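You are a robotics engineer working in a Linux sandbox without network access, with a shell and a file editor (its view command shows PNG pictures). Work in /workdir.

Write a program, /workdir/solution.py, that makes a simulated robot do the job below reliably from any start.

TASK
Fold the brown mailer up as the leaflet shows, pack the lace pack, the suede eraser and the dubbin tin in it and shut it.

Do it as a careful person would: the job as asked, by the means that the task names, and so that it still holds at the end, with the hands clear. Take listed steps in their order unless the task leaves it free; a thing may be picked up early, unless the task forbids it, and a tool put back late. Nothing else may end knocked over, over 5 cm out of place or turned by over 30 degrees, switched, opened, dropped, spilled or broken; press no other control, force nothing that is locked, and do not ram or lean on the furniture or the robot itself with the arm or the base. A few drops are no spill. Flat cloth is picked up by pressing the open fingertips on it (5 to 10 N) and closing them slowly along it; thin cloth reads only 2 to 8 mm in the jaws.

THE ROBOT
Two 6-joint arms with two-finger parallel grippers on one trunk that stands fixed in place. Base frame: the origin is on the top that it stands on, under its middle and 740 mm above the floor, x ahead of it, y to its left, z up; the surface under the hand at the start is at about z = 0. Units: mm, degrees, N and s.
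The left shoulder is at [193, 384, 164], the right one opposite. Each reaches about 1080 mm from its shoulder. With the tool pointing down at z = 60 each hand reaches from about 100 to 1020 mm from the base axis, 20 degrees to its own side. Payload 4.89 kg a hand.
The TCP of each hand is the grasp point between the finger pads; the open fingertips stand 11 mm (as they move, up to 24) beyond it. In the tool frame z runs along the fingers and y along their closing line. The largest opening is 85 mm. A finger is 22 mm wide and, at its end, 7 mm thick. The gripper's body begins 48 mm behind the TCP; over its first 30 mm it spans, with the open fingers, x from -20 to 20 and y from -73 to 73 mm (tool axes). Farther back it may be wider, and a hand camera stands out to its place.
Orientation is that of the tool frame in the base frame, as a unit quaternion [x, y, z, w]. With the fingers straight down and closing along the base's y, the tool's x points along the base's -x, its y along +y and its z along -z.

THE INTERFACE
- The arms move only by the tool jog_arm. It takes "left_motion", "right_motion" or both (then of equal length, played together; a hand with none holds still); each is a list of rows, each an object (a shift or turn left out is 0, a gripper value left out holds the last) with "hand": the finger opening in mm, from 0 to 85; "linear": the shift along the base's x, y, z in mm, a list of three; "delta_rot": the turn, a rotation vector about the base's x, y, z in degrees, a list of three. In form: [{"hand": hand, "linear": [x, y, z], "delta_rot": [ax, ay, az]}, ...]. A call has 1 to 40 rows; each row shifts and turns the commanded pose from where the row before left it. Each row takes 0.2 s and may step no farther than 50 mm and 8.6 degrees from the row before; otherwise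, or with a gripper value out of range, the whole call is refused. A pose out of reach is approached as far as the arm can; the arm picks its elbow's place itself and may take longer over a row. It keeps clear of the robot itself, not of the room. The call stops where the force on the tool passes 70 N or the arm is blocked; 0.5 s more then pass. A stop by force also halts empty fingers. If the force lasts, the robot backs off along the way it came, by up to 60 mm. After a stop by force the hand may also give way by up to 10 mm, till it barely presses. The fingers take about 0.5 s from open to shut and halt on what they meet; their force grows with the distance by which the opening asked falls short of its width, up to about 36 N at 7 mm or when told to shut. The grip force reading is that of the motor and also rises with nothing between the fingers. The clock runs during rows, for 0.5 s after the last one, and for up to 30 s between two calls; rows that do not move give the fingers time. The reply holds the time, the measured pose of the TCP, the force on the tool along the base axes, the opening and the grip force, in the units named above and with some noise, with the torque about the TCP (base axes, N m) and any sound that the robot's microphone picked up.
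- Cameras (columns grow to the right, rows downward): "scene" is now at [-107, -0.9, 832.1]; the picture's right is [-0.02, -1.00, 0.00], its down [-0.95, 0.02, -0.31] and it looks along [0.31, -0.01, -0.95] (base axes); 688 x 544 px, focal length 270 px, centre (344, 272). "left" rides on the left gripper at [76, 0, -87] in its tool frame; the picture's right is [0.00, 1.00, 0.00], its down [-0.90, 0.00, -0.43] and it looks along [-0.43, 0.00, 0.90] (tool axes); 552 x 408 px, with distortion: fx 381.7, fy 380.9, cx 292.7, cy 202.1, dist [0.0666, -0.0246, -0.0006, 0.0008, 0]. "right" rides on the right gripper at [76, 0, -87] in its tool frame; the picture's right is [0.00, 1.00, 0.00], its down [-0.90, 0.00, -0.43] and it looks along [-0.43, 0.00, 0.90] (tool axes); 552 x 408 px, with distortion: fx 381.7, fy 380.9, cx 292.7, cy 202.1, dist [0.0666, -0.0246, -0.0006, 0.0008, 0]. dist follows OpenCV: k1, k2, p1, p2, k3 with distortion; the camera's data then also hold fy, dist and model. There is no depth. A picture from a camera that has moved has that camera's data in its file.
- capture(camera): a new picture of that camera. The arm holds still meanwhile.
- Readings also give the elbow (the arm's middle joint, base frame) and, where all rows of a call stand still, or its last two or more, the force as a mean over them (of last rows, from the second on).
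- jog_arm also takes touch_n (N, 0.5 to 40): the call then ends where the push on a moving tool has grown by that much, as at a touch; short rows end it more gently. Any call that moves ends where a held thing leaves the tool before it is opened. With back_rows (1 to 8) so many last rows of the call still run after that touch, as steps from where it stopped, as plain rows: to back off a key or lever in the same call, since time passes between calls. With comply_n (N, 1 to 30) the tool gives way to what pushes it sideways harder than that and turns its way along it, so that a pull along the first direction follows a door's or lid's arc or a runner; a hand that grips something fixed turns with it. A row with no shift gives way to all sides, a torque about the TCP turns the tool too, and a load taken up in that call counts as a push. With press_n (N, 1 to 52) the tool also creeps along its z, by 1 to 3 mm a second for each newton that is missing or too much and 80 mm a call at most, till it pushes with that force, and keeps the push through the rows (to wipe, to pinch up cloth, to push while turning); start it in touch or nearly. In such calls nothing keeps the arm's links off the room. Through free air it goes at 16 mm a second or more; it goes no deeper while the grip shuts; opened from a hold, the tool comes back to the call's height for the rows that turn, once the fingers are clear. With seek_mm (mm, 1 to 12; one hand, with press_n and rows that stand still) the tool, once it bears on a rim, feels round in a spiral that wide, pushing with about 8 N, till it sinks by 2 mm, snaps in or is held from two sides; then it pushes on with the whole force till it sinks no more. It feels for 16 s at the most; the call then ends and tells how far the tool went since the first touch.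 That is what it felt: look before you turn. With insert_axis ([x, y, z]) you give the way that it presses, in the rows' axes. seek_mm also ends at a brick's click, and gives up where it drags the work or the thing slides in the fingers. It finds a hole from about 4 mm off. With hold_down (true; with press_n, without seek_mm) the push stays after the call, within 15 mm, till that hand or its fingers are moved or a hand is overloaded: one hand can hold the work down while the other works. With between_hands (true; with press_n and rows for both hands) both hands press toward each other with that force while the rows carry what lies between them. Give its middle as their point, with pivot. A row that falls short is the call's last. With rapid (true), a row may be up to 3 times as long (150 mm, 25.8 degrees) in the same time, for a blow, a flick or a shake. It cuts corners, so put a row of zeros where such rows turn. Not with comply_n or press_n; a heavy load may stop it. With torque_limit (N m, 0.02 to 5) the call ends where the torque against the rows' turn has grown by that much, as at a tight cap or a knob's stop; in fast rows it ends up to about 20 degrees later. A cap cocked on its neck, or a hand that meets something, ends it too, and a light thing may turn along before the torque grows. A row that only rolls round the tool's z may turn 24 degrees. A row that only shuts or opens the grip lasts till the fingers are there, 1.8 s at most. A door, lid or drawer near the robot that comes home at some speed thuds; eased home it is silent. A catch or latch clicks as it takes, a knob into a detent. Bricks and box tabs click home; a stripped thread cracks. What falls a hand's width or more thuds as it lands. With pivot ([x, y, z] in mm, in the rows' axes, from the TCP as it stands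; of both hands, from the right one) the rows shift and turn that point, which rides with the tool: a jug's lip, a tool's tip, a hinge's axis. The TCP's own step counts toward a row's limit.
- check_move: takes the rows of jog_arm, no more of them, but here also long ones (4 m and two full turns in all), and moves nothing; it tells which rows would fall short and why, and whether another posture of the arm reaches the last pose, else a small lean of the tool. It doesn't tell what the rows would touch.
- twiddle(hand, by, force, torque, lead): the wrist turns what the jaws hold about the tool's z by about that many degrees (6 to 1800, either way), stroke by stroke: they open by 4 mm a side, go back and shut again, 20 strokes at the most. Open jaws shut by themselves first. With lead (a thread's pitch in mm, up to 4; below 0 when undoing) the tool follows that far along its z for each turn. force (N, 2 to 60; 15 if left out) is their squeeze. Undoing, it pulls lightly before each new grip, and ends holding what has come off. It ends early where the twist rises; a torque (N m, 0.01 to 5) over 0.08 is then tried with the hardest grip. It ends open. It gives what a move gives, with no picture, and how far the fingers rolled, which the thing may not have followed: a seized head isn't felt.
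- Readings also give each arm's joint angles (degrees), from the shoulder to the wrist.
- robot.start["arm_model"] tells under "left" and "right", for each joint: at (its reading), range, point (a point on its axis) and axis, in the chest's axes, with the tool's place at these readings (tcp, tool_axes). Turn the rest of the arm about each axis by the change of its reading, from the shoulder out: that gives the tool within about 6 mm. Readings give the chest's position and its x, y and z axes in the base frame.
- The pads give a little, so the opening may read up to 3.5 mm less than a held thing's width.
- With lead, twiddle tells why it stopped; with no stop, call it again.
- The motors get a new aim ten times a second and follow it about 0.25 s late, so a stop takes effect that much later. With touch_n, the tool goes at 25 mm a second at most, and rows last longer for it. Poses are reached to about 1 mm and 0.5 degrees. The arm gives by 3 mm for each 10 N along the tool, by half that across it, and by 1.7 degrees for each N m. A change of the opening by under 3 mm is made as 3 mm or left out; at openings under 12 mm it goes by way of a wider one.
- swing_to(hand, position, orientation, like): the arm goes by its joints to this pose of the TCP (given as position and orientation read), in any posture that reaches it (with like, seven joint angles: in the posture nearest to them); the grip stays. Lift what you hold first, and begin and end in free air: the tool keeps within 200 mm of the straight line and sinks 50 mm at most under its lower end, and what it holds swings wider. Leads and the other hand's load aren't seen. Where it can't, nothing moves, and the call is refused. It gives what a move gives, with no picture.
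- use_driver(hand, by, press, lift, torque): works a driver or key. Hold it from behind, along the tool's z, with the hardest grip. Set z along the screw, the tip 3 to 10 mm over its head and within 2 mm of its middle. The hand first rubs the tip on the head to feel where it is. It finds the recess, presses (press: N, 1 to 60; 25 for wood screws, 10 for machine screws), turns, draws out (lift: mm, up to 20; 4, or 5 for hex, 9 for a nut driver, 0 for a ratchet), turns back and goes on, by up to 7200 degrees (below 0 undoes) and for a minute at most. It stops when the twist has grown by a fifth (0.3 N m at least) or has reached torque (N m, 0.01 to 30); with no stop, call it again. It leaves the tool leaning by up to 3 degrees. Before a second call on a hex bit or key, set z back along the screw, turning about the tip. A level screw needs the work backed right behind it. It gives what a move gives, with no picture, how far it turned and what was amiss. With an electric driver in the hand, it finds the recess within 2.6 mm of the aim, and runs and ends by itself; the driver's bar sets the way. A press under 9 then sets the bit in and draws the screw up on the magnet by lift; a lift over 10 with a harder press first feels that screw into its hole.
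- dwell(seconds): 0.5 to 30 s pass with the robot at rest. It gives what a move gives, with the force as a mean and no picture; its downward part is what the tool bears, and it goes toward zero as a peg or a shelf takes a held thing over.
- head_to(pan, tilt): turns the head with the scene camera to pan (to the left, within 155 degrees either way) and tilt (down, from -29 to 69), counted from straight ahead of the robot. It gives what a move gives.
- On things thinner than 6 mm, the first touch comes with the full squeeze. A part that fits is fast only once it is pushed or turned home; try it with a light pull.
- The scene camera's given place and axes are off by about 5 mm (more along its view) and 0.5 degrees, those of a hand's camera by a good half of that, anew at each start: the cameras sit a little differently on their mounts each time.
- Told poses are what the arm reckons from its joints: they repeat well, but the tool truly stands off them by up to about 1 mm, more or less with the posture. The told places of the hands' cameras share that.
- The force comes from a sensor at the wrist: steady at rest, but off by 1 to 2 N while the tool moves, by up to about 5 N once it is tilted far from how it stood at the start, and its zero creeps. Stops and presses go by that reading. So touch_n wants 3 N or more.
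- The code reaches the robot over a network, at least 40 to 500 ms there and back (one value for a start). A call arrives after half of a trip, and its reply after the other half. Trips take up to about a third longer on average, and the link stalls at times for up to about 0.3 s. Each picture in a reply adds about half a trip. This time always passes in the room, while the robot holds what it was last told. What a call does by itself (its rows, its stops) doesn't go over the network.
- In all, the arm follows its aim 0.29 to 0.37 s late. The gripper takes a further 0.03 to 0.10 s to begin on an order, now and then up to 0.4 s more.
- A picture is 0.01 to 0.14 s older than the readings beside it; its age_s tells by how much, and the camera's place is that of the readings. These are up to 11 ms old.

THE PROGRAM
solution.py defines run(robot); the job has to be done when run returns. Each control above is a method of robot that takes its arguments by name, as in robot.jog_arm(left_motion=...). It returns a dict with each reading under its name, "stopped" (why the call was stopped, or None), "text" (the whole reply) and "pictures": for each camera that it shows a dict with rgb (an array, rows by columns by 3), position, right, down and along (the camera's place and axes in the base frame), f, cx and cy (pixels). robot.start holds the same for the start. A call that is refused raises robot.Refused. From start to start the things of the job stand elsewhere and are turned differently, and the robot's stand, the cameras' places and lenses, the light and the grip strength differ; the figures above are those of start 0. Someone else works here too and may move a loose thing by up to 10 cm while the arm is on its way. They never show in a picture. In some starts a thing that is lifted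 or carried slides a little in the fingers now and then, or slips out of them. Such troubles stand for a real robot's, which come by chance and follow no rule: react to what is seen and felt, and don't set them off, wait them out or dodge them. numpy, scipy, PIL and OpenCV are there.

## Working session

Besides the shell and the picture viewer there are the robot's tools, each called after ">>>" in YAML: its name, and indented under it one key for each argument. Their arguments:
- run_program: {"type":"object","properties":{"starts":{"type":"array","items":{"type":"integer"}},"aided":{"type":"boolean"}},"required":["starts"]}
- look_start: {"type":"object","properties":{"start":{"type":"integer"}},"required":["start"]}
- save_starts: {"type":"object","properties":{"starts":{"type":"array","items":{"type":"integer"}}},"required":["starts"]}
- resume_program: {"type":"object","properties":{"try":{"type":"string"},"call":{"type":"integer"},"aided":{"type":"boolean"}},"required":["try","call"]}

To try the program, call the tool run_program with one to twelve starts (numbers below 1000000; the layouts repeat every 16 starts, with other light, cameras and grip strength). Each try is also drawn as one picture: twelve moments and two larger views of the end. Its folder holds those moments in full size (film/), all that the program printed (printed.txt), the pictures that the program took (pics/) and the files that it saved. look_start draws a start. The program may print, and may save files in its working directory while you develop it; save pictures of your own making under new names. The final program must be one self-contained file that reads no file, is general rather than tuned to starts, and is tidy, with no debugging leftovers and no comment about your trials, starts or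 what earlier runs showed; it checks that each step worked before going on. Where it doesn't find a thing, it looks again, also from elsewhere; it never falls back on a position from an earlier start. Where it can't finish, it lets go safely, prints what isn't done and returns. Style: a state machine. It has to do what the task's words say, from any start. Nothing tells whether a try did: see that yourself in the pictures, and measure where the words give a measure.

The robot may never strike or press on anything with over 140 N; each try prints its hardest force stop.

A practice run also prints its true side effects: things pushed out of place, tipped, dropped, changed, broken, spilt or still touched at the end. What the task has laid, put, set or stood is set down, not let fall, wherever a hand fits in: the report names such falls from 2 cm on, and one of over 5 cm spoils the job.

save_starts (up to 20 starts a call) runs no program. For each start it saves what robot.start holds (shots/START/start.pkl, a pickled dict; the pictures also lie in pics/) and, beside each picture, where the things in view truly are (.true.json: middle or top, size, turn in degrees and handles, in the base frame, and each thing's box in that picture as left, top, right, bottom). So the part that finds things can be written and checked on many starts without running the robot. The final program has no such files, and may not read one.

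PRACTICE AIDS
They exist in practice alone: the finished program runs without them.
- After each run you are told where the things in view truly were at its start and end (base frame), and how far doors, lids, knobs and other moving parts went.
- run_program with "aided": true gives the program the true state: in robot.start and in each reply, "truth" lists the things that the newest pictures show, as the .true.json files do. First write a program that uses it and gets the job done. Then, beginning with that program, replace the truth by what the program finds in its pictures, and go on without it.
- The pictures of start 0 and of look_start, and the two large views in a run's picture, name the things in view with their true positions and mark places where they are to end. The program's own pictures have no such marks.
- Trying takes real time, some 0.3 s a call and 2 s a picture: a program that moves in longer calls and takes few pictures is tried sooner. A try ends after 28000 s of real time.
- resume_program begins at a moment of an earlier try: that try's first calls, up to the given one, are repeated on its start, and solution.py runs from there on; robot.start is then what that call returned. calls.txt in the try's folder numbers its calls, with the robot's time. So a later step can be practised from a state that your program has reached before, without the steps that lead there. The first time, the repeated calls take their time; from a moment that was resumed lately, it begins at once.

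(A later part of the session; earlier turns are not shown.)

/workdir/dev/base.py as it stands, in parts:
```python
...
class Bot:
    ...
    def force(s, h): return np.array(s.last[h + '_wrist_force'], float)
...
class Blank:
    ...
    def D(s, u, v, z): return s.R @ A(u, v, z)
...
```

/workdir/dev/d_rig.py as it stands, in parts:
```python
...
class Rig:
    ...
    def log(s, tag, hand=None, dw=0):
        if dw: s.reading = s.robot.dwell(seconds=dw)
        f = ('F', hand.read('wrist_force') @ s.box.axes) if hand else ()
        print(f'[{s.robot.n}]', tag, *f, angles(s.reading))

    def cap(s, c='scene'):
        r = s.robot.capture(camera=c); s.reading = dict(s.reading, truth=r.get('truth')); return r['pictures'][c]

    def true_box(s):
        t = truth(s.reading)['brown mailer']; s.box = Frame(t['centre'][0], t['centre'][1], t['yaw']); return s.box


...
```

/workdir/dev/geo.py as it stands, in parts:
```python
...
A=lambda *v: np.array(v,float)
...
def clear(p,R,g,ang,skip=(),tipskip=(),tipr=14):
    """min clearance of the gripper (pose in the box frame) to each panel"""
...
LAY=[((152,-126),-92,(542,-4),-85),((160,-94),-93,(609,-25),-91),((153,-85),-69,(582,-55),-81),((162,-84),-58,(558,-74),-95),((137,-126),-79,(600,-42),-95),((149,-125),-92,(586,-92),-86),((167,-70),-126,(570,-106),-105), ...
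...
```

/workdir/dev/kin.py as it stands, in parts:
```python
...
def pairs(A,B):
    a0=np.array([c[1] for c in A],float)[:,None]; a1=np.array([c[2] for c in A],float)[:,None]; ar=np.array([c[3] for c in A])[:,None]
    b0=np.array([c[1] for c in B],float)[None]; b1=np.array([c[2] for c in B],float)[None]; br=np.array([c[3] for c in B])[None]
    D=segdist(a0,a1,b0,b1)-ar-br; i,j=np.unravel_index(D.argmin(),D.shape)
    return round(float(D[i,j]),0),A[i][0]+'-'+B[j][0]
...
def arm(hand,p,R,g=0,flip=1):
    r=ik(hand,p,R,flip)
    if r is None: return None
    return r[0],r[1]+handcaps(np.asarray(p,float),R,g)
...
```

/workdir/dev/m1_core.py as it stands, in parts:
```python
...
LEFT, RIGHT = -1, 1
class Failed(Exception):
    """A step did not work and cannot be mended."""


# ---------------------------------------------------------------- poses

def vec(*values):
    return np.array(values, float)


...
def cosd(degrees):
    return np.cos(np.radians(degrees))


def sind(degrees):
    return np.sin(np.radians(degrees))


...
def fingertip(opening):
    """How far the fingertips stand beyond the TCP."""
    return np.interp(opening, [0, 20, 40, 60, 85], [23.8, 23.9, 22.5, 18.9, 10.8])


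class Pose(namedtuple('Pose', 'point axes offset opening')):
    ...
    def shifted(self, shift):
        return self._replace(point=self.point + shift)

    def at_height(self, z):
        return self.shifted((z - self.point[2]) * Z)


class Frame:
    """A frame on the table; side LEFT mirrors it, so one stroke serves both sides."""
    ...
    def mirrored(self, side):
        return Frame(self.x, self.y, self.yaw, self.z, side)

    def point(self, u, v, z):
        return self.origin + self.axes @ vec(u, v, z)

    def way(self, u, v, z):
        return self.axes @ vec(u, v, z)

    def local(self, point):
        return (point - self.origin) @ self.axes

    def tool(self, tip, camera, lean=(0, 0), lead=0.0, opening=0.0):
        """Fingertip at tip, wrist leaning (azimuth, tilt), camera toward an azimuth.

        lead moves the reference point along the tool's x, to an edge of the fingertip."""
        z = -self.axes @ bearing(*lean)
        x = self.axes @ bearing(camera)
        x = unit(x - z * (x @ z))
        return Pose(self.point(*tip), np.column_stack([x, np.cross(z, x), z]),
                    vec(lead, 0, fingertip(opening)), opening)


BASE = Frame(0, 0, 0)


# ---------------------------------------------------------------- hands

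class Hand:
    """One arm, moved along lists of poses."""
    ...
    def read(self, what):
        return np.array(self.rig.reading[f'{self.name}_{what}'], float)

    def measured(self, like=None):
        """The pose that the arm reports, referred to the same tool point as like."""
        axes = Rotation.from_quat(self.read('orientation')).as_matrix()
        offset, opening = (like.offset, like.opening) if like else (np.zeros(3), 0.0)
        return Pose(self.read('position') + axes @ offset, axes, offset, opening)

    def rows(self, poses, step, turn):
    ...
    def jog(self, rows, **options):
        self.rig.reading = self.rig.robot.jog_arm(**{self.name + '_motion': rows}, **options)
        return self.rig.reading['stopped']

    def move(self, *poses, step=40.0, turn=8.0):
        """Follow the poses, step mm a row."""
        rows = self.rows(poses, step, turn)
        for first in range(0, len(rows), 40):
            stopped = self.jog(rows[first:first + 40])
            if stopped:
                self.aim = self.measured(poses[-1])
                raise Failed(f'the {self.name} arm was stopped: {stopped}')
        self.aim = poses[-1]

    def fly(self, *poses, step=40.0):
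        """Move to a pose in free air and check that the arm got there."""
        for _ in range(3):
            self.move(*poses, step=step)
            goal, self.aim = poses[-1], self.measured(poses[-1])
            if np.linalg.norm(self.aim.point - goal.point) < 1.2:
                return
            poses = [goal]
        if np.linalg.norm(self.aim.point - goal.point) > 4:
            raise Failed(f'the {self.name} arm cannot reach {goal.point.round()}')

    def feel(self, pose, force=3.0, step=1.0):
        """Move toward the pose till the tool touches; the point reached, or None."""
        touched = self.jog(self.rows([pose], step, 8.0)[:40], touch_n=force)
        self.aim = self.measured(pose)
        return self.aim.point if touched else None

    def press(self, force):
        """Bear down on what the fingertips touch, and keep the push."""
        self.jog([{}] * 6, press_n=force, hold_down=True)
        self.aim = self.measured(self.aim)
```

```bash
cd /workdir && cat > dev/e1.py <<'E'
def run(robot):
    r = Rig(robot); L, R = r.left, r.right
    B = r.box = Frame(153, -126, -92.2); M = B.mirrored(LEFT)
    hold = B.tool((-10, -15, 3.2), -90, (-90, 12), opening=85)
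    R.fly(R.aim._replace(opening=85).at_height(320), hold.at_height(250), hold.at_height(20))
    print(R.feel(hold.at_height(-3), 4)); R.press(45); r.log('held', R)
    v0 = 262
    P = lambda u, v, z, lean=0: M.tool((u, v, z), 0, (0, lean), lead=-11)
    L.fly(BASE.tool((330, 400, 280), 180), P(85, v0, 250), P(85, v0, 10))
    t = L.feel(P(85, v0, -6)); print(t)
    z0 = t[2]
    L.move(P(85, v0, z0 + .3))
    u0 = M.local(L.feel(P(62, v0, z0 + .3), step=.7))[0]; print(u0)
    r.cap(); r.log('edge', L)
    L.move(P(u0 - 6, v0, z0 + .3), step=2); r.log('pre', L)
    rad = v0 - 3 - 51.5
    arc = lambda a: P(u0 - 6, 54.5 + rad * cosd(a) + 1.3 * sind(a), z0 + 1.6 + rad * sind(a) - 1.3 * cosd(a), np.interp(a, [15, 50], [0, 10]))
    for a in (25, 50, 75, 100):
        L.move(*[arc(q) for q in np.arange(a - 22.5, a + .1, 2.5)]); r.log(a, L)
    L.move(L.aim.shifted(M.way(25, 0, 0)), step=5); r.log('free', L, 2)
    L.fly(BASE.tool((330, 250, 300), 180))
    r.cap(); r.log('up', R, .5)
    R.press(15); r.log('p15', R, .5)
    for k in range(3):
        R.move(R.aim.shifted(vec(20, 0, 0)), step=5); r.log('drag', R); print(R.measured(hold).point)
    for k in range(3):
        a = R.aim; R.move(a._replace(axes=Rotation.from_rotvec([0, 0, 8], degrees=True).as_matrix() @ a.axes), turn=2); r.log('turn', R); print(R.read('torque'))
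E
cat dev/m1_core.py dev/d_rig.py dev/e1.py > solution.py
```

```text
(no output)
```

>>> run_program:
  starts: [0]
  aided: true

```text
start 0: the program ran to its end; ended at 63 s after 28 calls; force stops 0; side effects: kit box is still touched; picture: runs/015_start0/film.png
truly, at the start (base frame, mm): brown mailer middle [152.0, -126.0, 2.0], turned -92.0 degrees; lace pack middle [188.0, 274.0, 12.0], turned -89.0 degrees; brown mailer inside top [156.0, -126.0, 3.0], turned -92.0 degrees; suede eraser middle [132.0, 271.0, 12.0], turned -84.0 degrees; dubbin tin middle [64.0, 267.0, 13.0], turned -87.0 degrees; mailer leaflet middle [542.0, -4.0, 133.0], turned -85.0 degrees; brown mailer left lid wing middle [332.0, -29.0, 2.0], turned to 0.0 degrees (shut 90.0, open 0.0); brown mailer left back ear middle [244.0, -22.0, 2.0], turned to 0.0 degrees (shut 90.0, open 0.0); orange t-shirt middle [351.0, 300.0, 30.0], its own corners (two of the hem, then the upper outer ends) [[274.0, 321.0, 2.0], [340.0, 271.0, 4.0], [339.0, 214.0, 1.0], [296.0, 389.0, 1.0]], the middle of its top edge [450.0, 275.0, 9.0], 18% lying open; brown mailer tuck flap middle [412.0, -137.0, 2.0], turned to -0.0 degrees (shut 90.0, open 0.0); brown mailer lid middle [329.0, -133.0, 2.0], turned to -0.0 degrees (shut 90.0, open 0.0); brown mailer left inner wall middle [161.0, 81.0, 2.0], turned to 0.0 degrees (shut 90.0, open 0.0); brown mailer left wall top middle [159.0, 41.0, 2.0], turned to 0.0 degrees (shut 90.0, open 0.0); brown mailer left outer wall middle [158.0, 0.0, 2.0], turned to -0.0 degrees (shut 90.0, open 0.0); brown mailer back wall middle [241.0, -129.0, 2.0], turned to -0.0 degrees (shut 90.0, open 0.0); door middle [664.0, 950.0, 259.0], turned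 to 0.0 degrees (shut 0.0, open 100.0)
truly, at the end (base frame, mm): brown mailer middle [211.0, -126.0, 2.0], turned -93.0 degrees; lace pack middle [188.0, 274.0, 12.0], turned -89.0 degrees; brown mailer inside top [215.0, -126.0, 3.0], turned -93.0 degrees; suede eraser middle [132.0, 271.0, 12.0], turned -84.0 degrees; dubbin tin middle [64.0, 267.0, 13.0], turned -87.0 degrees; brown mailer front wall middle [123.0, -121.0, 2.0], turned to 0.1 degrees (shut 90.0, open 0.0); brown mailer back wall middle [294.0, -131.0, 22.0], turned to 33.1 degrees (shut 90.0, open 0.0); brown mailer left outer wall middle [219.0, 0.0, 2.0], turned to 0.0 degrees (shut 90.0, open 0.0); brown mailer left front ear middle [131.0, -13.0, 2.0], turned to 0.0 degrees (shut 90.0, open 0.0); brown mailer left back ear middle [299.0, -23.0, 21.0], turned to 0.0 degrees (shut 90.0, open 0.0); brown mailer right front ear middle [118.0, -229.0, 2.0], turned to 0.1 degrees (shut 90.0, open 0.0); brown mailer right back ear middle [287.0, -239.0, 21.0], turned to 0.0 degrees (shut 90.0, open 0.0); brown mailer left wall top middle [221.0, 40.0, 2.0], turned to 0.0 degrees (shut 90.0, open 0.0); brown mailer lid middle [368.0, -136.0, 70.0], turned to -0.2 degrees (shut 90.0, open 0.0); brown mailer left inner wall middle [224.0, 80.0, 2.0], turned to 0.0 degrees (shut 90.0, open 0.0); brown mailer left lid wing middle [373.0, -31.0, 69.0], turned to 0.0 degrees (shut 90.0, open 0.0)
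truly, parts that move: brown mailer left lid wing turns from 90 (shut) to 0 (open) degrees: 0 at the start, 0 to 0 on the way, 0 at the end; brown mailer left back ear turns from 90 (shut) to 0 (open) degrees: 0 at the start, 0 to 0 on the way, 0 at the end; brown mailer tuck flap turns from 90 (shut) to 0 (open) degrees: -0 at the start, -0 to 1.8 on the way, 1.7 at the end; brown mailer lid turns from 90 (shut) to 0 (open) degrees: -0 at the start, -0.2 to 10.6 on the way, -0.2 at the end; brown mailer left inner wall turns from 90 (shut) to 0 (open) degrees: 0 at the start, 0 to 0 on the way, 0 at the end; brown mailer left wall top turns from 90 (shut) to 0 (open) degrees: 0 at the start, 0 to 0 on the way, 0 at the end; brown mailer left outer wall turns from 90 (shut) to 0 (open) degrees: -0 at the start, -0 to -0 on the way, 0 at the end; brown mailer back wall turns from 90 (shut) to 0 (open) degrees: -0 at the start, -0 to 93.2 on the way, 33.1 at the end
[ 138.3 -115.3    5.2]
[5] held F [  4.  -13.7  42.5] M[152.0, -126.0, 2.0] y-92.0 t0 | 
[418.1 -51.4  -0.3]
71.89997893768475
[10] edge F [-0.6 -0.3 -0.5] M[153.0, -125.0, 2.0] y-93.0 t0 | 
[11] pre F [-7.6  4.1  1.7] M[154.0, -126.0, 2.0] y-93.0 t0 | 
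[12] 25 F [-3.1 -0.2 -0.3] M[154.0, -126.0, 2.0] y-93.0 t0 | BW=18 L=10 TF=1
[13] 50 F [-5.7  1.7 -0.3] M[154.0, -126.0, 2.0] y-93.0 t0 | BW=42 L=11 TF=2
[14] 75 F [-9.4  1.6  0. ] M[155.0, -126.0, 2.0] y-94.0 t0 | BW=67 L=11 TF=2
[15] 100 F [-17.2   1.2   2.2] M[155.0, -127.0, 2.0] y-94.0 t0 | BW=93 L=10 TF=2
[17] free F [0.6 0.1 0.2] M[155.0, -126.0, 2.0] y-94.0 t0 | BW=34
[20] up F [ 6.5 -2.1 45.3] M[155.0, -126.0, 2.0] y-94.0 t0 | BW=34
[22] p15 F [ 1.6  5.1 16.5] M[155.0, -126.0, 2.0] y-94.0 t0 | BW=34
[23] drag F [-0.4 -4.4  8.5] M[173.0, -126.0, 2.0] y-94.0 t0 | BW=34
[ 158.6 -115.     2.7]
[24] drag F [-0.5 -3.1  5.9] M[192.0, -126.0, 2.0] y-94.0 t0 | BW=33
[ 178.5 -115.9    1.6]
[25] drag F [-0.6 -2.7  6. ] M[212.0, -126.0, 2.0] y-94.0 t0 | BW=33
[ 199.  -115.4    1.3]
[26] turn F [-2.8  1.9  6.8] M[212.0, -126.0, 2.0] y-94.0 t0 | BW=33
[ 0.   0.1 -0.1]
[27] turn F [-2.2  1.4  6.6] M[212.0, -126.0, 2.0] y-94.0 t0 | BW=33
[ 0.1  0.1 -0.1]
[28] turn F [-3.1  2.   7.2] M[211.0, -126.0, 2.0] y-93.0 t0 | BW=33
[-0.   0.2 -0.2]
```

```bash
cd /workdir && cat > dev/e2.py <<'E'
def run(robot):
    r = Rig(robot); L, R = r.left, r.right
    B = r.box = Frame(155, -126, -94)
    H = lambda F: F.tool((-10, -15, 3.2), -90, (-90, 12), opening=85)
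    r.cap()
    R.press(8); r.log('p8', R, .5)
    R.aim = R.measured(H(B)); z = R.aim.point[2]; print(z)
    for F in (Frame(205, -126, -69), Frame(255, -116, -94), Frame(255, -66, -79), Frame(205, -125, -86)):
        goal = H(F).at_height(R.aim.point[2])
        R.jog(R.rows([goal], 5, 2.5), press_n=8); R.aim = R.measured(goal)
        r.log((F.x, F.y, F.yaw), R); print(R.aim.point - goal.point)
    R.fly(R.aim.at_height(40), R.aim.at_height(40).shifted(vec(0, 0, 200)))
    r.cap(); r.log('end')
E
cat dev/m1_core.py dev/d_rig.py dev/e2.py > solution.py
```

```text
(no output)
```

>>> resume_program:
  try: "015_start0"
  call: 20
  aided: true

```text
start 0: the program crashed; ended at 66 s after 8 calls; force stops 0; side effects: none; picture: runs/016_start0/film.png
truly, at the start (base frame, mm): brown mailer middle [152.0, -126.0, 2.0], turned -92.0 degrees; lace pack middle [188.0, 274.0, 12.0], turned -89.0 degrees; brown mailer inside top [156.0, -126.0, 3.0], turned -92.0 degrees; suede eraser middle [132.0, 271.0, 12.0], turned -84.0 degrees; dubbin tin middle [64.0, 267.0, 13.0], turned -87.0 degrees; mailer leaflet middle [542.0, -4.0, 133.0], turned -85.0 degrees; brown mailer left lid wing middle [332.0, -29.0, 2.0], turned to 0.0 degrees (shut 90.0, open 0.0); brown mailer left back ear middle [244.0, -22.0, 2.0], turned to 0.0 degrees (shut 90.0, open 0.0); orange t-shirt middle [351.0, 300.0, 30.0], its own corners (two of the hem, then the upper outer ends) [[274.0, 321.0, 2.0], [340.0, 271.0, 4.0], [339.0, 214.0, 1.0], [296.0, 389.0, 1.0]], the middle of its top edge [450.0, 275.0, 9.0], 18% lying open; brown mailer tuck flap middle [412.0, -137.0, 2.0], turned to -0.0 degrees (shut 90.0, open 0.0); brown mailer lid middle [329.0, -133.0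, 2.0], turned to -0.0 degrees (shut 90.0, open 0.0); brown mailer left inner wall middle [161.0, 81.0, 2.0], turned to 0.0 degrees (shut 90.0, open 0.0); brown mailer left wall top middle [159.0, 41.0, 2.0], turned to 0.0 degrees (shut 90.0, open 0.0); brown mailer left outer wall middle [158.0, 0.0, 2.0], turned to -0.0 degrees (shut 90.0, open 0.0); brown mailer back wall middle [241.0, -129.0, 2.0], turned to -0.0 degrees (shut 90.0, open 0.0); door middle [664.0, 950.0, 259.0], turned to 0.0 degrees (shut 0.0, open 100.0)
truly, at the end (base frame, mm): brown mailer middle [162.0, -135.0, 2.0], turned -94.0 degrees; lace pack middle [188.0, 274.0, 12.0], turned -89.0 degrees; brown mailer inside top [166.0, -135.0, 3.0], turned -94.0 degrees; suede eraser middle [132.0, 271.0, 12.0], turned -84.0 degrees; dubbin tin middle [64.0, 267.0, 13.0], turned -87.0 degrees; brown mailer back wall middle [245.0, -141.0, 23.0], turned to 34.0 degrees (shut 90.0, open 0.0); brown mailer left back ear middle [251.0, -33.0, 22.0], turned to 0.0 degrees (shut 90.0, open 0.0); brown mailer lid middle [317.0, -145.0, 71.0], turned to -0.5 degrees (shut 90.0, open 0.0); brown mailer left outer wall middle [171.0, -9.0, 2.0], turned to 0.1 degrees (shut 90.0, open 0.0); brown mailer front wall middle [74.0, -129.0, 2.0], turned to 0.1 degrees (shut 90.0, open 0.0); brown mailer left lid wing middle [323.0, -41.0, 70.0], turned to 0.0 degrees (shut 90.0, open 0.0); brown mailer right back ear middle [236.0, -248.0, 22.0], turned to 0.0 degrees (shut 90.0, open 0.0); brown mailer left front ear middle [82.0, -22.0, 2.0], turned to 0.0 degrees (shut 90.0, open 0.0); brown mailer left wall top middle [173.0, 31.0, 2.0], turned to -0.0 degrees (shut 90.0, open 0.0); brown mailer right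 outer wall middle [154.0, -261.0, 2.0], turned to 0.0 degrees (shut 90.0, open 0.0); brown mailer right lid wing middle [310.0, -250.0, 70.0], turned to -0.0 degrees (shut 90.0, open 0.0)
truly, parts that move: brown mailer left lid wing turns from 90 (shut) to 0 (open) degrees: 0 at the start, 0 to 0 on the way, 0 at the end; brown mailer left back ear turns from 90 (shut) to 0 (open) degrees: 0 at the start, 0 to 0 on the way, 0 at the end; brown mailer tuck flap turns from 90 (shut) to 0 (open) degrees: -0 at the start, -0 to 1.8 on the way, 1.7 at the end; brown mailer lid turns from 90 (shut) to 0 (open) degrees: -0 at the start, -0.5 to 10.6 on the way, -0.5 at the end; brown mailer left inner wall turns from 90 (shut) to 0 (open) degrees: 0 at the start, 0 to 0 on the way, -0 at the end; brown mailer left wall top turns from 90 (shut) to 0 (open) degrees: 0 at the start, 0 to 0 on the way, -0 at the end; brown mailer left outer wall turns from 90 (shut) to 0 (open) degrees: -0 at the start, -0 to 0.2 on the way, 0.1 at the end; brown mailer back wall turns from 90 (shut) to 0 (open) degrees: -0 at the start, -0 to 93.2 on the way, 34 at the end
[3] p8 F [-0.4  3.1  7.8] M[154.0, -126.0, 2.0] y-94.0 t0 | BW=34
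4.938460784215634
[4] (205, -126, -69) F [-1.1 -0.4  3. ] M[177.0, -129.0, 2.0] y-87.0 t0 | BW=34
[-1.5 -1.   0.1]
[5] (255, -116, -94) F [ 0.  -0.7  3.7] M[199.0, -118.0, 2.0] y-95.0 t0 | BW=34
[0.1 0.5 0.2]
[6] (255, -66, -79) F [ 3.5 -0.8  8.2] M[203.0, -102.0, 2.0] y-92.0 t0 | BW=34
[ 0.4 -0.2 -0.3]
[7] (205, -125, -86) F [-3.6  4.3 12.4] M[163.0, -135.0, 2.0] y-94.0 t0 | BW=34
[ 3.   3.7 -1. ]
Traceback (most recent call last):
  File "solution.py", line 214, in run
    R.fly(R.aim.at_height(40), R.aim.at_height(40).shifted(vec(0, 0, 200)))
    ~~~~~^^^^^^^^^^^^^^^^^^^^^^^^^^^^^^^^^^^^^^^^^^^^^^^^^^^^^^^^^^^^^^^^^^
  File "solution.py", line 145, in fly
    self.move(*poses, step=step)
    ~~~~~~~~~^^^^^^^^^^^^^^^^^^^
  File "solution.py", line 139, in move
    raise Failed(f'the {self.name} arm was stopped: {stopped}')
<run_path>.Failed: the right arm was stopped: stopped in row 3 (right hand): the held thing left the tool; the commanded pose is now the measured one
```

```bash
cd /workdir && python3 - <<'E'
s=open('dev/m1_core.py').read()
old=s[s.index("    def move(self"):s.index("    def fly(")]
new='''    def move(self, *poses, step=40.0, turn=8.0):
        """Follow the poses, step mm a row."""
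        rows = self.rows(poses, step, turn)
        for first in range(0, len(rows), 40):
            stopped = self.jog(rows[first:first + 40])
            if stopped:
                self.aim = self.measured(poses[-1])
                raise (Slipped if 'left the tool' in stopped else Failed)(f'{self.name} arm {stopped}')
        self.aim = poses[-1]

    def leave(self, pose, step=20.0):
        """Draw away from what the fingers touch."""
        try:
            self.fly(pose, step=step)
        except Slipped:
            self.fly(pose, step=step)

'''
s=s.replace(old,new).replace('''cannot be mended."""
''','''cannot be mended."""


class Slipped(Failed):
    """The fingers lost what they held."""
''')
open('dev/m1_core.py','w').write(s)
E
cat > dev/e2.py <<'E'
def run(robot):
    r = Rig(robot); L, R = r.left, r.right
    B = r.box = Frame(155, -126, -94)
    H = lambda F: F.tool((0, 10, 3.2), -90, (-90, 0), opening=85)
    r.cap()
    R.aim = R.measured(H(B)); R.leave(R.aim.at_height(20)); R.fly(H(B).at_height(15)); R.feel(H(B).at_height(-3), 4)
    R.press(25); r.log('p25', R, .5); print(R.read('torque'))
    for F in (Frame(235, -126, -72), Frame(215, -66, -84), Frame(255, -66, -74), Frame(205, -115, -86)):
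        goal = H(F).at_height(R.aim.point[2])
        R.jog(R.rows([goal], 4, 2.5), press_n=25); R.aim = R.measured(goal)
        r.log((F.x, F.y, F.yaw), R); print(R.aim.point - goal.point, R.read('torque'))
    R.press(45)
    B = r.true_box()
    P = lambda v, z: B.tool((-200, v, z), 180)
    L.fly(P(-30, 250), P(-30, 15)); L.feel(P(-30, -3), 4); L.press(10)
    for v in (-15, 0, 15, 30):
        L.jog(L.rows([P(v, 0).at_height(L.aim.point[2])], 2, 2.5), press_n=10); L.aim = L.measured(P(0, 0)); r.log('slide', L)
    L.leave(L.aim.at_height(60))
    R.leave(R.aim.at_height(240))
    r.cap(); r.log('end')
E
cat dev/m1_core.py dev/d_rig.py dev/e2.py > solution.py
```

```text
(no output)
```

>>> resume_program:
  try: "015_start0"
  call: 20
  aided: true

```text
start 0: the program ran to its end; ended at 94 s after 24 calls; force stops 4, the hardest at 70 N; side effects: none; picture: runs/017_start0/film.png
truly, at the start (base frame, mm): brown mailer middle [152.0, -126.0, 2.0], turned -92.0 degrees; lace pack middle [188.0, 274.0, 12.0], turned -89.0 degrees; brown mailer inside top [156.0, -126.0, 3.0], turned -92.0 degrees; suede eraser middle [132.0, 271.0, 12.0], turned -84.0 degrees; dubbin tin middle [64.0, 267.0, 13.0], turned -87.0 degrees; mailer leaflet middle [542.0, -4.0, 133.0], turned -85.0 degrees; brown mailer left lid wing middle [332.0, -29.0, 2.0], turned to 0.0 degrees (shut 90.0, open 0.0); brown mailer left back ear middle [244.0, -22.0, 2.0], turned to 0.0 degrees (shut 90.0, open 0.0); orange t-shirt middle [351.0, 300.0, 30.0], its own corners (two of the hem, then the upper outer ends) [[274.0, 321.0, 2.0], [340.0, 271.0, 4.0], [339.0, 214.0, 1.0], [296.0, 389.0, 1.0]], the middle of its top edge [450.0, 275.0, 9.0], 18% lying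 open; brown mailer tuck flap middle [412.0, -137.0, 2.0], turned to -0.0 degrees (shut 90.0, open 0.0); brown mailer lid middle [329.0, -133.0, 2.0], turned to -0.0 degrees (shut 90.0, open 0.0); brown mailer left inner wall middle [161.0, 81.0, 2.0], turned to 0.0 degrees (shut 90.0, open 0.0); brown mailer left wall top middle [159.0, 41.0, 2.0], turned to 0.0 degrees (shut 90.0, open 0.0); brown mailer left outer wall middle [158.0, 0.0, 2.0], turned to -0.0 degrees (shut 90.0, open 0.0); brown mailer back wall middle [241.0, -129.0, 2.0], turned to -0.0 degrees (shut 90.0, open 0.0); door middle [664.0, 950.0, 259.0], turned to 0.0 degrees (shut 0.0, open 100.0)
truly, at the end (base frame, mm): brown mailer middle [200.0, -110.0, 2.0], turned -89.0 degrees; lace pack middle [188.0, 274.0, 12.0], turned -89.0 degrees; brown mailer inside top [204.0, -110.0, 3.0], turned -89.0 degrees; suede eraser middle [132.0, 271.0, 12.0], turned -84.0 degrees; dubbin tin middle [64.0, 267.0, 13.0], turned -87.0 degrees; brown mailer left inner wall middle [198.0, 97.0, 2.0], turned to 0.3 degrees (shut 90.0, open 0.0); brown mailer left wall top middle [198.0, 57.0, 2.0], turned to -0.3 degrees (shut 90.0, open 0.0); brown mailer left outer wall middle [199.0, 16.0, 2.0], turned to 0.0 degrees (shut 90.0, open 0.0); brown mailer left back ear middle [280.0, -1.0, 22.0], turned to 0.0 degrees (shut 90.0, open 0.0); brown mailer left lid wing middle [353.0, -3.0, 71.0], turned to -0.0 degrees (shut 90.0, open 0.0); brown mailer left front ear middle [111.0, -3.0, 2.0], turned to 0.4 degrees (shut 90.0, open 0.0); brown mailer back wall middle [283.0, -109.0, 23.0], turned to 34.4 degrees (shut 90.0, open 0.0); goods tray middle [120.0, 270.0, 6.0], turned -87.0 degrees; brown mailer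 lid middle [355.0, -108.0, 72.0], turned to -0.3 degrees (shut 90.0, open 0.0); brown mailer front wall middle [111.0, -111.0, 2.0], turned to 0.4 degrees (shut 90.0, open 0.0); orange t-shirt middle [351.0, 300.0, 30.0], its own corners (two of the hem, then the upper outer ends) [[274.0, 321.0, 2.0], [340.0, 271.0, 4.0], [339.0, 214.0, 1.0], [296.0, 389.0, 1.0]], the middle of its top edge [450.0, 275.0, 9.0], 18% lying open
truly, parts that move: brown mailer left lid wing turns from 90 (shut) to 0 (open) degrees: 0 at the start, 0 to 0 on the way, -0 at the end; brown mailer left back ear turns from 90 (shut) to 0 (open) degrees: 0 at the start, 0 to 0 on the way, 0 at the end; brown mailer tuck flap turns from 90 (shut) to 0 (open) degrees: -0 at the start, -0 to -0 on the way, -0 at the end; brown mailer lid turns from 90 (shut) to 0 (open) degrees: -0 at the start, -0.3 to -0 on the way, -0.3 at the end; brown mailer left inner wall turns from 90 (shut) to 0 (open) degrees: 0 at the start, -0.2 to 0.3 on the way, 0.3 at the end; brown mailer left wall top turns from 90 (shut) to 0 (open) degrees: 0 at the start, -0.3 to 0 on the way, -0.3 at the end; brown mailer left outer wall turns from 90 (shut) to 0 (open) degrees: -0 at the start, -0 to 0.3 on the way, 0 at the end; brown mailer back wall turns from 90 (shut) to 0 (open) degrees: -0 at the start, -0 to 34.4 on the way, 34.4 at the end
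[7] p25 F [ 1.6 -4.2 26.1] M[155.0, -126.0, 2.0] y-94.0 t0 | BW=34
[-0.2  0.2  0. ]
[8] (235, -126, -72) F [-0.4  0.8  2.8] M[160.0, -126.0, 2.0] y-93.0 t0 | BW=34
[-73.3  -1.8   0.5] [-0.1  0.1 -0. ]
[9] (215, -66, -84) F [-0.1  0.5  3.6] M[180.0, -111.0, 2.0] y-92.0 t0 | BW=34
[-34.8 -38.7  -1.9] [-0.   0.2 -0. ]
[10] (255, -66, -74) F [0.4 0.2 4.6] M[193.0, -106.0, 2.0] y-90.0 t0 | BW=34
[-60.9 -32.   -1.6] [-0.   0.1 -0. ]
[11] (205, -115, -86) F [ 0.2 -0.2  4.7] M[199.0, -110.0, 2.0] y-89.0 t0 | BW=34
[-5.8 11.8 -0.2] [-0.2  0.1 -0.1]
[16] slide F [-1.1 -6.5  9.4] M[200.0, -110.0, 2.0] y-89.0 t0 | BW=34
[17] slide F [-1.  -5.5  9.3] M[200.0, -110.0, 2.0] y-89.0 t0 | BW=34
[18] slide F [-1.8 -5.9  9.3] M[200.0, -110.0, 2.0] y-89.0 t0 | BW=34
[19] slide F [ 0.5 -5.6  8.8] M[200.0, -110.0, 2.0] y-89.0 t0 | BW=34
[24] end M[200.0, -110.0, 2.0] y-89.0 t0 | BW=34
```

```bash
cd /workdir && sed -n 19,34p runs/017_start0/calls.txt | cut -c1-200
cat > dev/e2.py <<'E'
def run(robot):
    r = Rig(robot); L, R = r.left, r.right
    B = r.box = Frame(155, -126, -94)
    H = lambda F: F.tool((0, 10, 3.2), -90, (-90, 0), opening=85)
    r.cap()
    R.aim = R.measured(H(B))
    for k in range(6):
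        print(R.jog([{'linear': [2, 0, 0]}] * 2)); r.log(k, R); print(R.measured(H(B)).point, R.read('torque'), R.read('opening'))
    for k in range(3):
        print(R.jog([{'linear': [4, 0, 0]}] * 5, press_n=25)); r.log(k, R); print(R.measured(H(B)).point, R.read('torque'), R.read('opening'))
    print(r.reading['text'][:900])
E
cat dev/m1_core.py dev/d_rig.py dev/e2.py > solution.py
```

```text
19 48.0 s capture
20 49.1 s dwell
21 49.2 s capture
22 50.2 s jog_arm
23 51.2 s jog_arm
24 52.3 s jog_arm
25 56.2 s jog_arm
26 58.1 s jog_arm
27 59.2 s dwell
28 60.5 s jog_arm
29 63.0 s jog_arm
30 64.8 s jog_arm
31 66.4 s jog_arm
32 68.3 s jog_arm
33 72.7 s jog_arm
34 76.2 s jog_arm
```

>>> resume_program:
  try: "017_start0"
  call: 27
  aided: true

```text
start 0: the program ran to its end; ended at 71 s after 10 calls; force stops 2, the hardest at 70 N; side effects: kit box is still touched; picture: runs/018_start0/film.png
truly, at the start (base frame, mm): brown mailer middle [152.0, -126.0, 2.0], turned -92.0 degrees; lace pack middle [188.0, 274.0, 12.0], turned -89.0 degrees; brown mailer inside top [156.0, -126.0, 3.0], turned -92.0 degrees; suede eraser middle [132.0, 271.0, 12.0], turned -84.0 degrees; dubbin tin middle [64.0, 267.0, 13.0], turned -87.0 degrees; mailer leaflet middle [542.0, -4.0, 133.0], turned -85.0 degrees; brown mailer left lid wing middle [332.0, -29.0, 2.0], turned to 0.0 degrees (shut 90.0, open 0.0); brown mailer left back ear middle [244.0, -22.0, 2.0], turned to 0.0 degrees (shut 90.0, open 0.0); orange t-shirt middle [351.0, 300.0, 30.0], its own corners (two of the hem, then the upper outer ends) [[274.0, 321.0, 2.0], [340.0, 271.0, 4.0], [339.0, 214.0, 1.0], [296.0, 389.0, 1.0]], the middle of its top edge [450.0, 275.0, 9.0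], 18% lying open; brown mailer tuck flap middle [412.0, -137.0, 2.0], turned to -0.0 degrees (shut 90.0, open 0.0); brown mailer lid middle [329.0, -133.0, 2.0], turned to -0.0 degrees (shut 90.0, open 0.0); brown mailer left inner wall middle [161.0, 81.0, 2.0], turned to 0.0 degrees (shut 90.0, open 0.0); brown mailer left wall top middle [159.0, 41.0, 2.0], turned to 0.0 degrees (shut 90.0, open 0.0); brown mailer left outer wall middle [158.0, 0.0, 2.0], turned to -0.0 degrees (shut 90.0, open 0.0); brown mailer back wall middle [241.0, -129.0, 2.0], turned to -0.0 degrees (shut 90.0, open 0.0); door middle [664.0, 950.0, 259.0], turned to 0.0 degrees (shut 0.0, open 100.0)
truly, at the end (base frame, mm): brown mailer middle [216.0, -124.0, 2.0], turned -93.0 degrees; lace pack middle [188.0, 274.0, 12.0], turned -89.0 degrees; brown mailer inside top [220.0, -125.0, 3.0], turned -93.0 degrees; suede eraser middle [132.0, 271.0, 12.0], turned -84.0 degrees; dubbin tin middle [64.0, 267.0, 13.0], turned -87.0 degrees; brown mailer back wall middle [299.0, -129.0, 23.0], turned to 34.1 degrees (shut 90.0, open 0.0); brown mailer front wall middle [127.0, -120.0, 2.0], turned to 0.3 degrees (shut 90.0, open 0.0); brown mailer left outer wall middle [223.0, 1.0, 2.0], turned to 0.2 degrees (shut 90.0, open 0.0); brown mailer right outer wall middle [209.0, -250.0, 2.0], turned to 0.3 degrees (shut 90.0, open 0.0); brown mailer left back ear middle [303.0, -21.0, 22.0], turned to 0.0 degrees (shut 90.0, open 0.0); brown mailer left front ear middle [134.0, -12.0, 2.0], turned to 0.3 degrees (shut 90.0, open 0.0); brown mailer right front ear middle [123.0, -227.0, 2.0], turned to 0.1 degrees (shut 90.0, open 0.0); brown mailer lid middle [371.0, -132.0, 71.0], turned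 to -0.2 degrees (shut 90.0, open 0.0); brown mailer left wall top middle [225.0, 42.0, 2.0], turned to -0.1 degrees (shut 90.0, open 0.0); brown mailer left lid wing middle [375.0, -28.0, 71.0], turned to 0.0 degrees (shut 90.0, open 0.0); brown mailer right lid wing middle [364.0, -237.0, 71.0], turned to -0.0 degrees (shut 90.0, open 0.0)
truly, parts that move: brown mailer left lid wing turns from 90 (shut) to 0 (open) degrees: 0 at the start, 0 to 0 on the way, 0 at the end; brown mailer left back ear turns from 90 (shut) to 0 (open) degrees: 0 at the start, 0 to 0 on the way, 0 at the end; brown mailer tuck flap turns from 90 (shut) to 0 (open) degrees: -0 at the start, -0 to -0 on the way, -0 at the end; brown mailer lid turns from 90 (shut) to 0 (open) degrees: -0 at the start, -0.2 to -0 on the way, -0.2 at the end; brown mailer left inner wall turns from 90 (shut) to 0 (open) degrees: 0 at the start, 0 to 0 on the way, -0 at the end; brown mailer left wall top turns from 90 (shut) to 0 (open) degrees: 0 at the start, -0.3 to 0 on the way, -0.1 at the end; brown mailer left outer wall turns from 90 (shut) to 0 (open) degrees: -0 at the start, -0 to 0.6 on the way, 0.2 at the end; brown mailer back wall turns from 90 (shut) to 0 (open) degrees: -0 at the start, -0 to 34.2 on the way, 34.1 at the end
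None
[2] 0 F [ 2.  -9.8 26.1] M[157.0, -126.0, 2.0] y-94.0 t0 | BW=34
[ 166.9 -125.4    2.3] [-0.4  0.2 -0.1] 85.8
None
[3] 1 F [ 0.4 -7.7 22.5] M[161.0, -126.0, 2.0] y-94.0 t0 | BW=34
[ 171.8 -125.6    1.9] [-0.2  0.1 -0.2] 86.6
None
[4] 2 F [ 0.1 -6.5 19.1] M[165.0, -126.0, 2.0] y-93.0 t0 | BW=34
[ 176.  -125.8    1.3] [-0.2  0.2 -0.1] 87.3
None
[5] 3 F [-0.7 -6.  17.3] M[169.0, -126.0, 2.0] y-93.0 t0 | BW=34
[ 180.3 -125.5    0.5] [-0.2  0.1 -0. ] 88.1
None
[6] 4 F [-1.6 -7.5 17.7] M[173.0, -125.0, 2.0] y-93.0 t0 | BW=34
[ 183.5 -125.6   -0.1] [-0.2  0.1 -0. ] 88.1
None
[7] 5 F [ 0.2 -6.4 15.3] M[177.0, -125.0, 2.0] y-93.0 t0 | BW=34
[ 187.7 -125.8   -0.7] [-0.2  0.1 -0. ] 88.1
None
[8] 0 F [ 0.6 -6.4 19.1] M[198.0, -125.0, 2.0] y-93.0 t0 | BW=34
[ 208.1 -125.5   -1.9] [-0.1  0.1  0.1] 88.1
stopped in row 3 (right hand): the force on the tool passed its limit at 70 N (the readings are from after the stop); the commanded pose is now the measured one
[9] 1 F [-0.6  1.4  5.1] M[201.0, -125.0, 2.0] y-93.0 t0 | BW=34
[ 211.2 -125.7   -0.5] [-0.1  0.   0. ] 87.3
stopped in row 5 (right hand): the force on the tool passed its limit at 70 N (the readings are from after the stop); the commanded pose is now the measured one
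[10] 2 F [ 0.1 -0.9  4.8] M[216.0, -124.0, 2.0] y-93.0 t0 | BW=34
[ 225.4 -124.2   -0.9] [-0.2  0.1 -0. ] 87.7
time_s: 70.8
left_position: [329.7, 249.6, 323.4]
left_orientation: [0.002, 1.0, 0.0, -0.003]
left_wrist_force: [-0.4, -0.2, -0.1]
left_torque: [0.02, -0.06, 0.01]
left_opening: 0.0
left_grasp_force: 29.1
left_joint angles: [7.4, -28.1, 0.0, 114.1, 85.7, 90.0, 7.2]
left_elbow: [-139.1, 439.1, 539.0]
right_position: [225.4, -124.2, 9.9]
right_orientation: [0.034, 0.999, -0.001, -0.001]
right_wrist_force: [-0.9, 0.0, 4.8]
right_torque: [-0.17, 0.06, -0.04]
right_opening: 87.7
right_grasp_force: 1.7
right_joint angles: [37.4, 1.5, 0.0, 147.7, 149.1, 90.0, 41.3]
right_elbow: [65.1, -407.8, 589.1]
right joints allow a turn about the tool's z of: [130.0, -210.0]
chest position: [-0.2, -0.2, 163.9]
chest axes: [[1.0, 0.0001, 0.0], [-0.0001, 1.0, 0.0], [0.0, 0.0, 1.0]]
head pan, tilt: [-1.0, 71.7]
stops so far: 2, the hardest at 70 N
stopped in row 5 (right hand): the force on the tool passed it
```

```bash
cd /workdir
cd dev && cat > t2.py <<'E'
from base import *
import geo,kin,itertools
def lean(az,t):
    a,t=np.radians([az,t]); return A(np.cos(a)*np.sin(t),np.sin(a)*np.sin(t),np.cos(t))
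LC={}
def lifter(k):
    if k not in LC:
        c,yaw,_,_=geo.LAY[k]; B=Blank(c,yaw); a=np.radians(102); e=np.radians(14)
        LC[k]=kin.arm('left',*tool(B.P(-70,52+200*np.cos(a),200*np.sin(a)),B.D(-np.sin(e),0,np.cos(e)),-B.U,lead=(-11,0)))[1][4:]
    return LC[k]
res=[]
for hu,hv,la,tilt,az in itertools.product((-40,-20,0,20,40),(-30,-10,10),(-150,-120,-90,-60,-30),(5,12,20),(-90,-60,-30,0)):
    p,R=tool(A(hu,hv,3.2),lean(la,tilt),lean(az,90))
    hc=geo.clear(p,R,0,dict(B=96,lid=11),skip=('floor','LO','RO','F','LFE','RFE'))[0][0]
    if hc<5: continue
    el=0;hp=999;aa=999
    for k in (0,2,3,4,6,7,10,12,14,15):
        c,yaw,_,_=geo.LAY[k]; B=Blank(c,yaw)
        q,caps=kin.arm('right',B.P(*p),B.R@R,0)
        el=max(el,q[2]); hp=min(hp,kin.pairs(caps[2:9]+caps[10:],kin.POST)[0]); aa=min(aa,kin.pairs(caps[4:],lifter(k))[0])
    res.append((round(min((158-el)*6,hp,aa-10)),hu,hv,la,tilt,az,round(el,1),hp,aa,hc))
for r in sorted(res)[::-1][:12]: print(*r)
E
time python3 t2.py
```

```text
22 20 -10 -120 20 0 153.2 25.0 32.0 8.8
21 40 -30 -150 12 0 153.3 21.0 36.0 8.7
19 20 -30 -120 12 0 154.8 23.0 43.0 17.3
18 -20 -10 -90 20 0 155.0 20.0 45.0 12.6
18 -40 -30 -60 12 0 155.0 20.0 40.0 17.3
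16 -20 -30 -90 12 0 153.8 16.0 36.0 19.7
15 0 -30 -120 12 0 151.9 19.0 25.0 17.3
11 40 -10 -120 20 0 156.2 21.0 49.0 8.8
8 0 -30 -90 12 0 156.7 20.0 54.0 19.7
7 0 -10 -120 20 0 150.2 21.0 17.0 8.8
6 40 -30 -120 20 0 156.9 6.0 60.0 28.0
6 20 -30 -120 20 0 154.3 6.0 45.0 28.0
real	0m13.423s
user	0m12.080s
sys	0m1.322s
```

```bash
cd /workdir && python3 - <<'E'
s=open('dev/m1_core.py').read()
old=s[s.index("    def press(self"):]
new='''    def bear(self, force):
        """Change the downward push on what the fingertips touch by this force."""
        along = self.aim.axes[:, 2]
        self.move(self.aim.shifted(0.15 * force * (-Z - along * along[2])), step=4)

    def hold(self, pose, force):
        """Come down on the card and keep it pressed to the table."""
        self.fly(pose.shifted(12 * Z))
        if self.feel(pose.shifted(-8 * Z), 4) is None:
            raise Failed('there is no card to hold')
        self.bear(force)
'''
s=s.replace(old,new)
old=s[s.index("BASE = Frame"):]
s=s.replace('''                    vec(lead, 0, fingertip(opening)), opening)
''','''                    vec(lead, 0, fingertip(opening)), opening)

    def against(self, spot, normal, camera, lean=(0, 0), gap=0.0):
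        """Shut fingertip beside a spot on a face that has this outward normal."""
        pose, normal = self.tool(spot, camera, lean), self.way(*normal)
        return pose.shifted(normal * (gap + np.abs(normal @ pose.axes[:, :2]) @ [11, 7]))
''')
open('dev/m1_core.py','w').write(s)
E
cat > dev/m3_steps.py <<'E'


# ---------------------------------------------------------------- strokes

HIGH = 300.0
HOLD_SPOT = (20, -10, 3.2)


def friction_lift(hand, place, start, edge, path):
    """Put the fingertip on the table beside a cut edge, press on the edge, and carry it up."""


def lift_lid(r, B):
    L, R = r.left, r.right; M = B.mirrored(LEFT)
    hold = B.tool(HOLD_SPOT, 0, (-120, 20))
    R.fly(R.aim._replace(opening=0).at_height(HIGH), hold.at_height(250))
    R.hold(hold, 50); r.log('held', R)
    v0 = 248
    P = lambda u, v, z, lean=0: M.tool((u, v, z), 0, (0, lean), lead=-11)
    L.fly(BASE.tool((330, 400, 280), 180), P(85, v0, 250), P(85, v0, 10))
    z0 = L.feel(P(85, v0, -6))[2]
    L.move(P(85, v0, z0 + .3))
    u0 = M.local(L.feel(P(62, v0, z0 + .3), step=.7))[0]; print(z0, u0)
    rad = v0 - 3 - 51.5
    arc = lambda a: P(u0 - np.interp(a, [50, 100], [6.5, 4]), 54.5 + rad * cosd(a) + 1.3 * sind(a), z0 + 1.6 + rad * sind(a) - 1.3 * cosd(a), np.interp(a, [15, 60], [0, 14]))
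    L.move(arc(0), step=2); r.cap(); r.log('pre', L)
    for a in (26, 52, 78, 104):
        L.move(*[arc(q) for q in np.arange(a - 24, a + .1, 2)]); r.log(a, L)
    L.move(L.aim.shifted(M.way(30, 0, 0)), step=5); r.log('free', L, 2)
    L.fly(L.aim.shifted(M.way(80, 0, 0)).at_height(HIGH))


def drag_first(r, B, goal):
    L, R = r.left, r.right
    R.bear(-35); r.log('light', R)
    R.move(R.aim.shifted((goal.point(*HOLD_SPOT) - B.point(*HOLD_SPOT)) * [1, 1, 0]), step=6); r.log('dragged', R)
    r.cap(); B = r.true_box()
    pin = R.measured(R.aim).point
    hold = B.tool((-208, 0, 3.2), 180, (180, 10))
    L.fly(hold.at_height(200)); L.hold(hold, 18)
    turn = goal.yaw - B.yaw; a = L.aim
    L.move(*[a._replace(point=pin + Rotation.from_rotvec(Z * q, degrees=True).apply(a.point - pin)) for q in np.linspace(0, turn, 20)], step=6); r.log('turned', L)
    L.bear(17); r.log('hold', L)
    R.leave(R.aim.shifted(40 * Z)); R.fly(R.aim.at_height(HIGH))


def crease_back(r, B, top):
    R = r.right
    end = lambda a, cam, tilt: (lambda p: p.shifted(p.axes[:, 2] * 24))(B.against((10, 51.5 + 241 * cosd(a), 1.6 + 241 * sind(a)), (0, 1, 0), cam, (90, tilt)))
    face = lambda a, rad, cam, tilt: B.against((10, 51.5 + rad * cosd(a) + 1.6 * sind(a), 1.6 + rad * sind(a) - 1.6 * cosd(a)), (0, sind(a), -cosd(a)), cam, (90, tilt))
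    start = B.tool((10, 280, 112), 0)
    R.fly(start.at_height(HIGH), start); r.log('behind', R)
    R.move(end(40, 0, 0), end(50, 20, 8), end(60, 45, 20), end(72, 70, 34), step=12); r.log('72', R)
    for a, rad in ((76, 190), (82, 150), (90, 105), (97, 56)):
        R.move(face(a, rad, 70, 36), step=10); r.log((a, rad), R)
    R.move(*[face(a, 54, 70, np.interp(a, [100, 150], [33, 0])) for a in np.linspace(100, top, 12)], step=8); r.log('top', R, .5)
    R.move(*[face(a, 54, 70, np.interp(a, [75, 100, 150], [45, 33, 0])) for a in np.linspace(top, 75, 16)], step=8); r.log('back', R, 2)
E
cat > dev/e3.py <<'E'
def run(robot):
    r = Rig(robot); L, R = r.left, r.right
    B = r.box = Frame(153, -126, -92.2)
    lift_lid(r, B)
    drag_first(r, B, Frame(205, -115, -84))
    r.cap(); B = r.true_box(); r.log('P1')
    crease_back(r, B, 160)
    r.cap()
E
cat > build.sh <<'E'
#!/bin/sh
cd /workdir && cat dev/m1_core.py dev/m3_steps.py dev/d_rig.py dev/$1.py > solution.py && python3 -m py_compile solution.py
E
chmod +x build.sh; ./build.sh e3
```

```text
(no output)
```

>>> run_program:
  starts: [0]
  aided: true

```text
start 0: the program crashed; ended at 28 s after 8 calls; force stops 0; side effects: kit box is still touched; kit box flap is still touched; picture: runs/019_start0/film.png
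truly, at the start (base frame, mm): brown mailer middle [152.0, -126.0, 2.0], turned -92.0 degrees; lace pack middle [188.0, 274.0, 12.0], turned -89.0 degrees; brown mailer inside top [156.0, -126.0, 3.0], turned -92.0 degrees; suede eraser middle [132.0, 271.0, 12.0], turned -84.0 degrees; dubbin tin middle [64.0, 267.0, 13.0], turned -87.0 degrees; mailer leaflet middle [542.0, -4.0, 133.0], turned -85.0 degrees; brown mailer left lid wing middle [332.0, -29.0, 2.0], turned to 0.0 degrees (shut 90.0, open 0.0); brown mailer left back ear middle [244.0, -22.0, 2.0], turned to 0.0 degrees (shut 90.0, open 0.0); orange t-shirt middle [351.0, 300.0, 30.0], its own corners (two of the hem, then the upper outer ends) [[274.0, 321.0, 2.0], [340.0, 271.0, 4.0], [339.0, 214.0, 1.0], [296.0, 389.0, 1.0]], the middle of its top edge [450.0, 275.0, 9.0], 18% lying open; brown mailer tuck flap middle [412.0, -137.0, 2.0], turned to -0.0 degrees (shut 90.0, open 0.0); brown mailer lid middle [329.0, -133.0, 2.0], turned to -0.0 degrees (shut 90.0, open 0.0); brown mailer left inner wall middle [161.0, 81.0, 2.0], turned to 0.0 degrees (shut 90.0, open 0.0); brown mailer left wall top middle [159.0, 41.0, 2.0], turned to 0.0 degrees (shut 90.0, open 0.0); brown mailer left outer wall middle [158.0, 0.0, 2.0], turned to -0.0 degrees (shut 90.0, open 0.0); brown mailer back wall middle [241.0, -129.0, 2.0], turned to -0.0 degrees (shut 90.0, open 0.0); door middle [664.0, 950.0, 259.0], turned to 0.0 degrees (shut 0.0, open 100.0)
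truly, at the end (base frame, mm): brown mailer middle [153.0, -126.0, 2.0], turned -95.0 degrees; lace pack middle [188.0, 274.0, 12.0], turned -89.0 degrees; brown mailer inside top [157.0, -127.0, 3.0], turned -95.0 degrees; suede eraser middle [132.0, 271.0, 12.0], turned -84.0 degrees; dubbin tin middle [64.0, 267.0, 13.0], turned -87.0 degrees; brown mailer left lid wing middle [336.0, -37.0, 2.0], turned to 0.0 degrees (shut 90.0, open 0.0); brown mailer front wall middle [64.0, -119.0, 2.0], turned to 0.0 degrees (shut 90.0, open 0.0); brown mailer tuck flap middle [412.0, -148.0, 2.0], turned to 0.0 degrees (shut 90.0, open 0.0); brown mailer back wall middle [242.0, -134.0, 2.0], turned to 0.0 degrees (shut 90.0, open 0.0); brown mailer lid middle [329.0, -141.0, 2.0], turned to -0.0 degrees (shut 90.0, open 0.0); brown mailer right outer wall middle [142.0, -252.0, 2.0], turned to 0.0 degrees (shut 90.0, open 0.0); brown mailer right front ear middle [57.0, -226.0, 2.0], turned to 0.0 degrees (shut 90.0, open 0.0); brown mailer right back ear middle [231.0, -241.0, 2.0], turned to 0.0 degrees (shut 90.0, open 0.0); brown mailer left outer wall middle [163.0, -1.0, 2.0], turned to 0.0 degrees (shut 90.0, open 0.0); brown mailer left front ear middle [75.0, -12.0, 2.0], turned to 0.0 degrees (shut 90.0, open 0.0); mailer leaflet middle [542.0, -4.0, 133.0], turned -85.0 degrees
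truly, parts that move: brown mailer left lid wing turns from 90 (shut) to 0 (open) degrees: 0 at the start, 0 to 0 on the way, 0 at the end; brown mailer left back ear turns from 90 (shut) to 0 (open) degrees: 0 at the start, 0 to 0 on the way, 0 at the end; brown mailer tuck flap turns from 90 (shut) to 0 (open) degrees: -0 at the start, -0 to -0 on the way, 0 at the end; brown mailer lid turns from 90 (shut) to 0 (open) degrees: -0 at the start, -0 to -0 on the way, -0 at the end; brown mailer left inner wall turns from 90 (shut) to 0 (open) degrees: 0 at the start, 0 to 0 on the way, 0 at the end; brown mailer left wall top turns from 90 (shut) to 0 (open) degrees: 0 at the start, 0 to 0 on the way, -0 at the end; brown mailer left outer wall turns from 90 (shut) to 0 (open) degrees: -0 at the start, -0 to -0 on the way, 0 at the end; brown mailer back wall turns from 90 (shut) to 0 (open) degrees: -0 at the start, -0 to -0 on the way, 0 at the end
[4] held F [  7.9 -10.5  44.4] M[152.0, -126.0, 2.0] y-92.0 t0 | 
Traceback (most recent call last):
  File "solution.py", line 286, in run
    lift_lid(r, B)
    ~~~~~~~~^^^^^^
  File "solution.py", line 208, in lift_lid
    u0 = M.local(L.feel(P(62, v0, z0 + .3), step=.7))[0]; print(z0, u0)
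         ~~~~~~~^^^^^^^^^^^^^^^^^^^^^^^^^^^^^^^^^^^^^
  File "solution.py", line 81, in local
    return (point - self.origin) @ self.axes
            ~~~~~~^~~~~~~~~~~~~
TypeError: unsupported operand type(s) for -: 'NoneType' and 'float'
```

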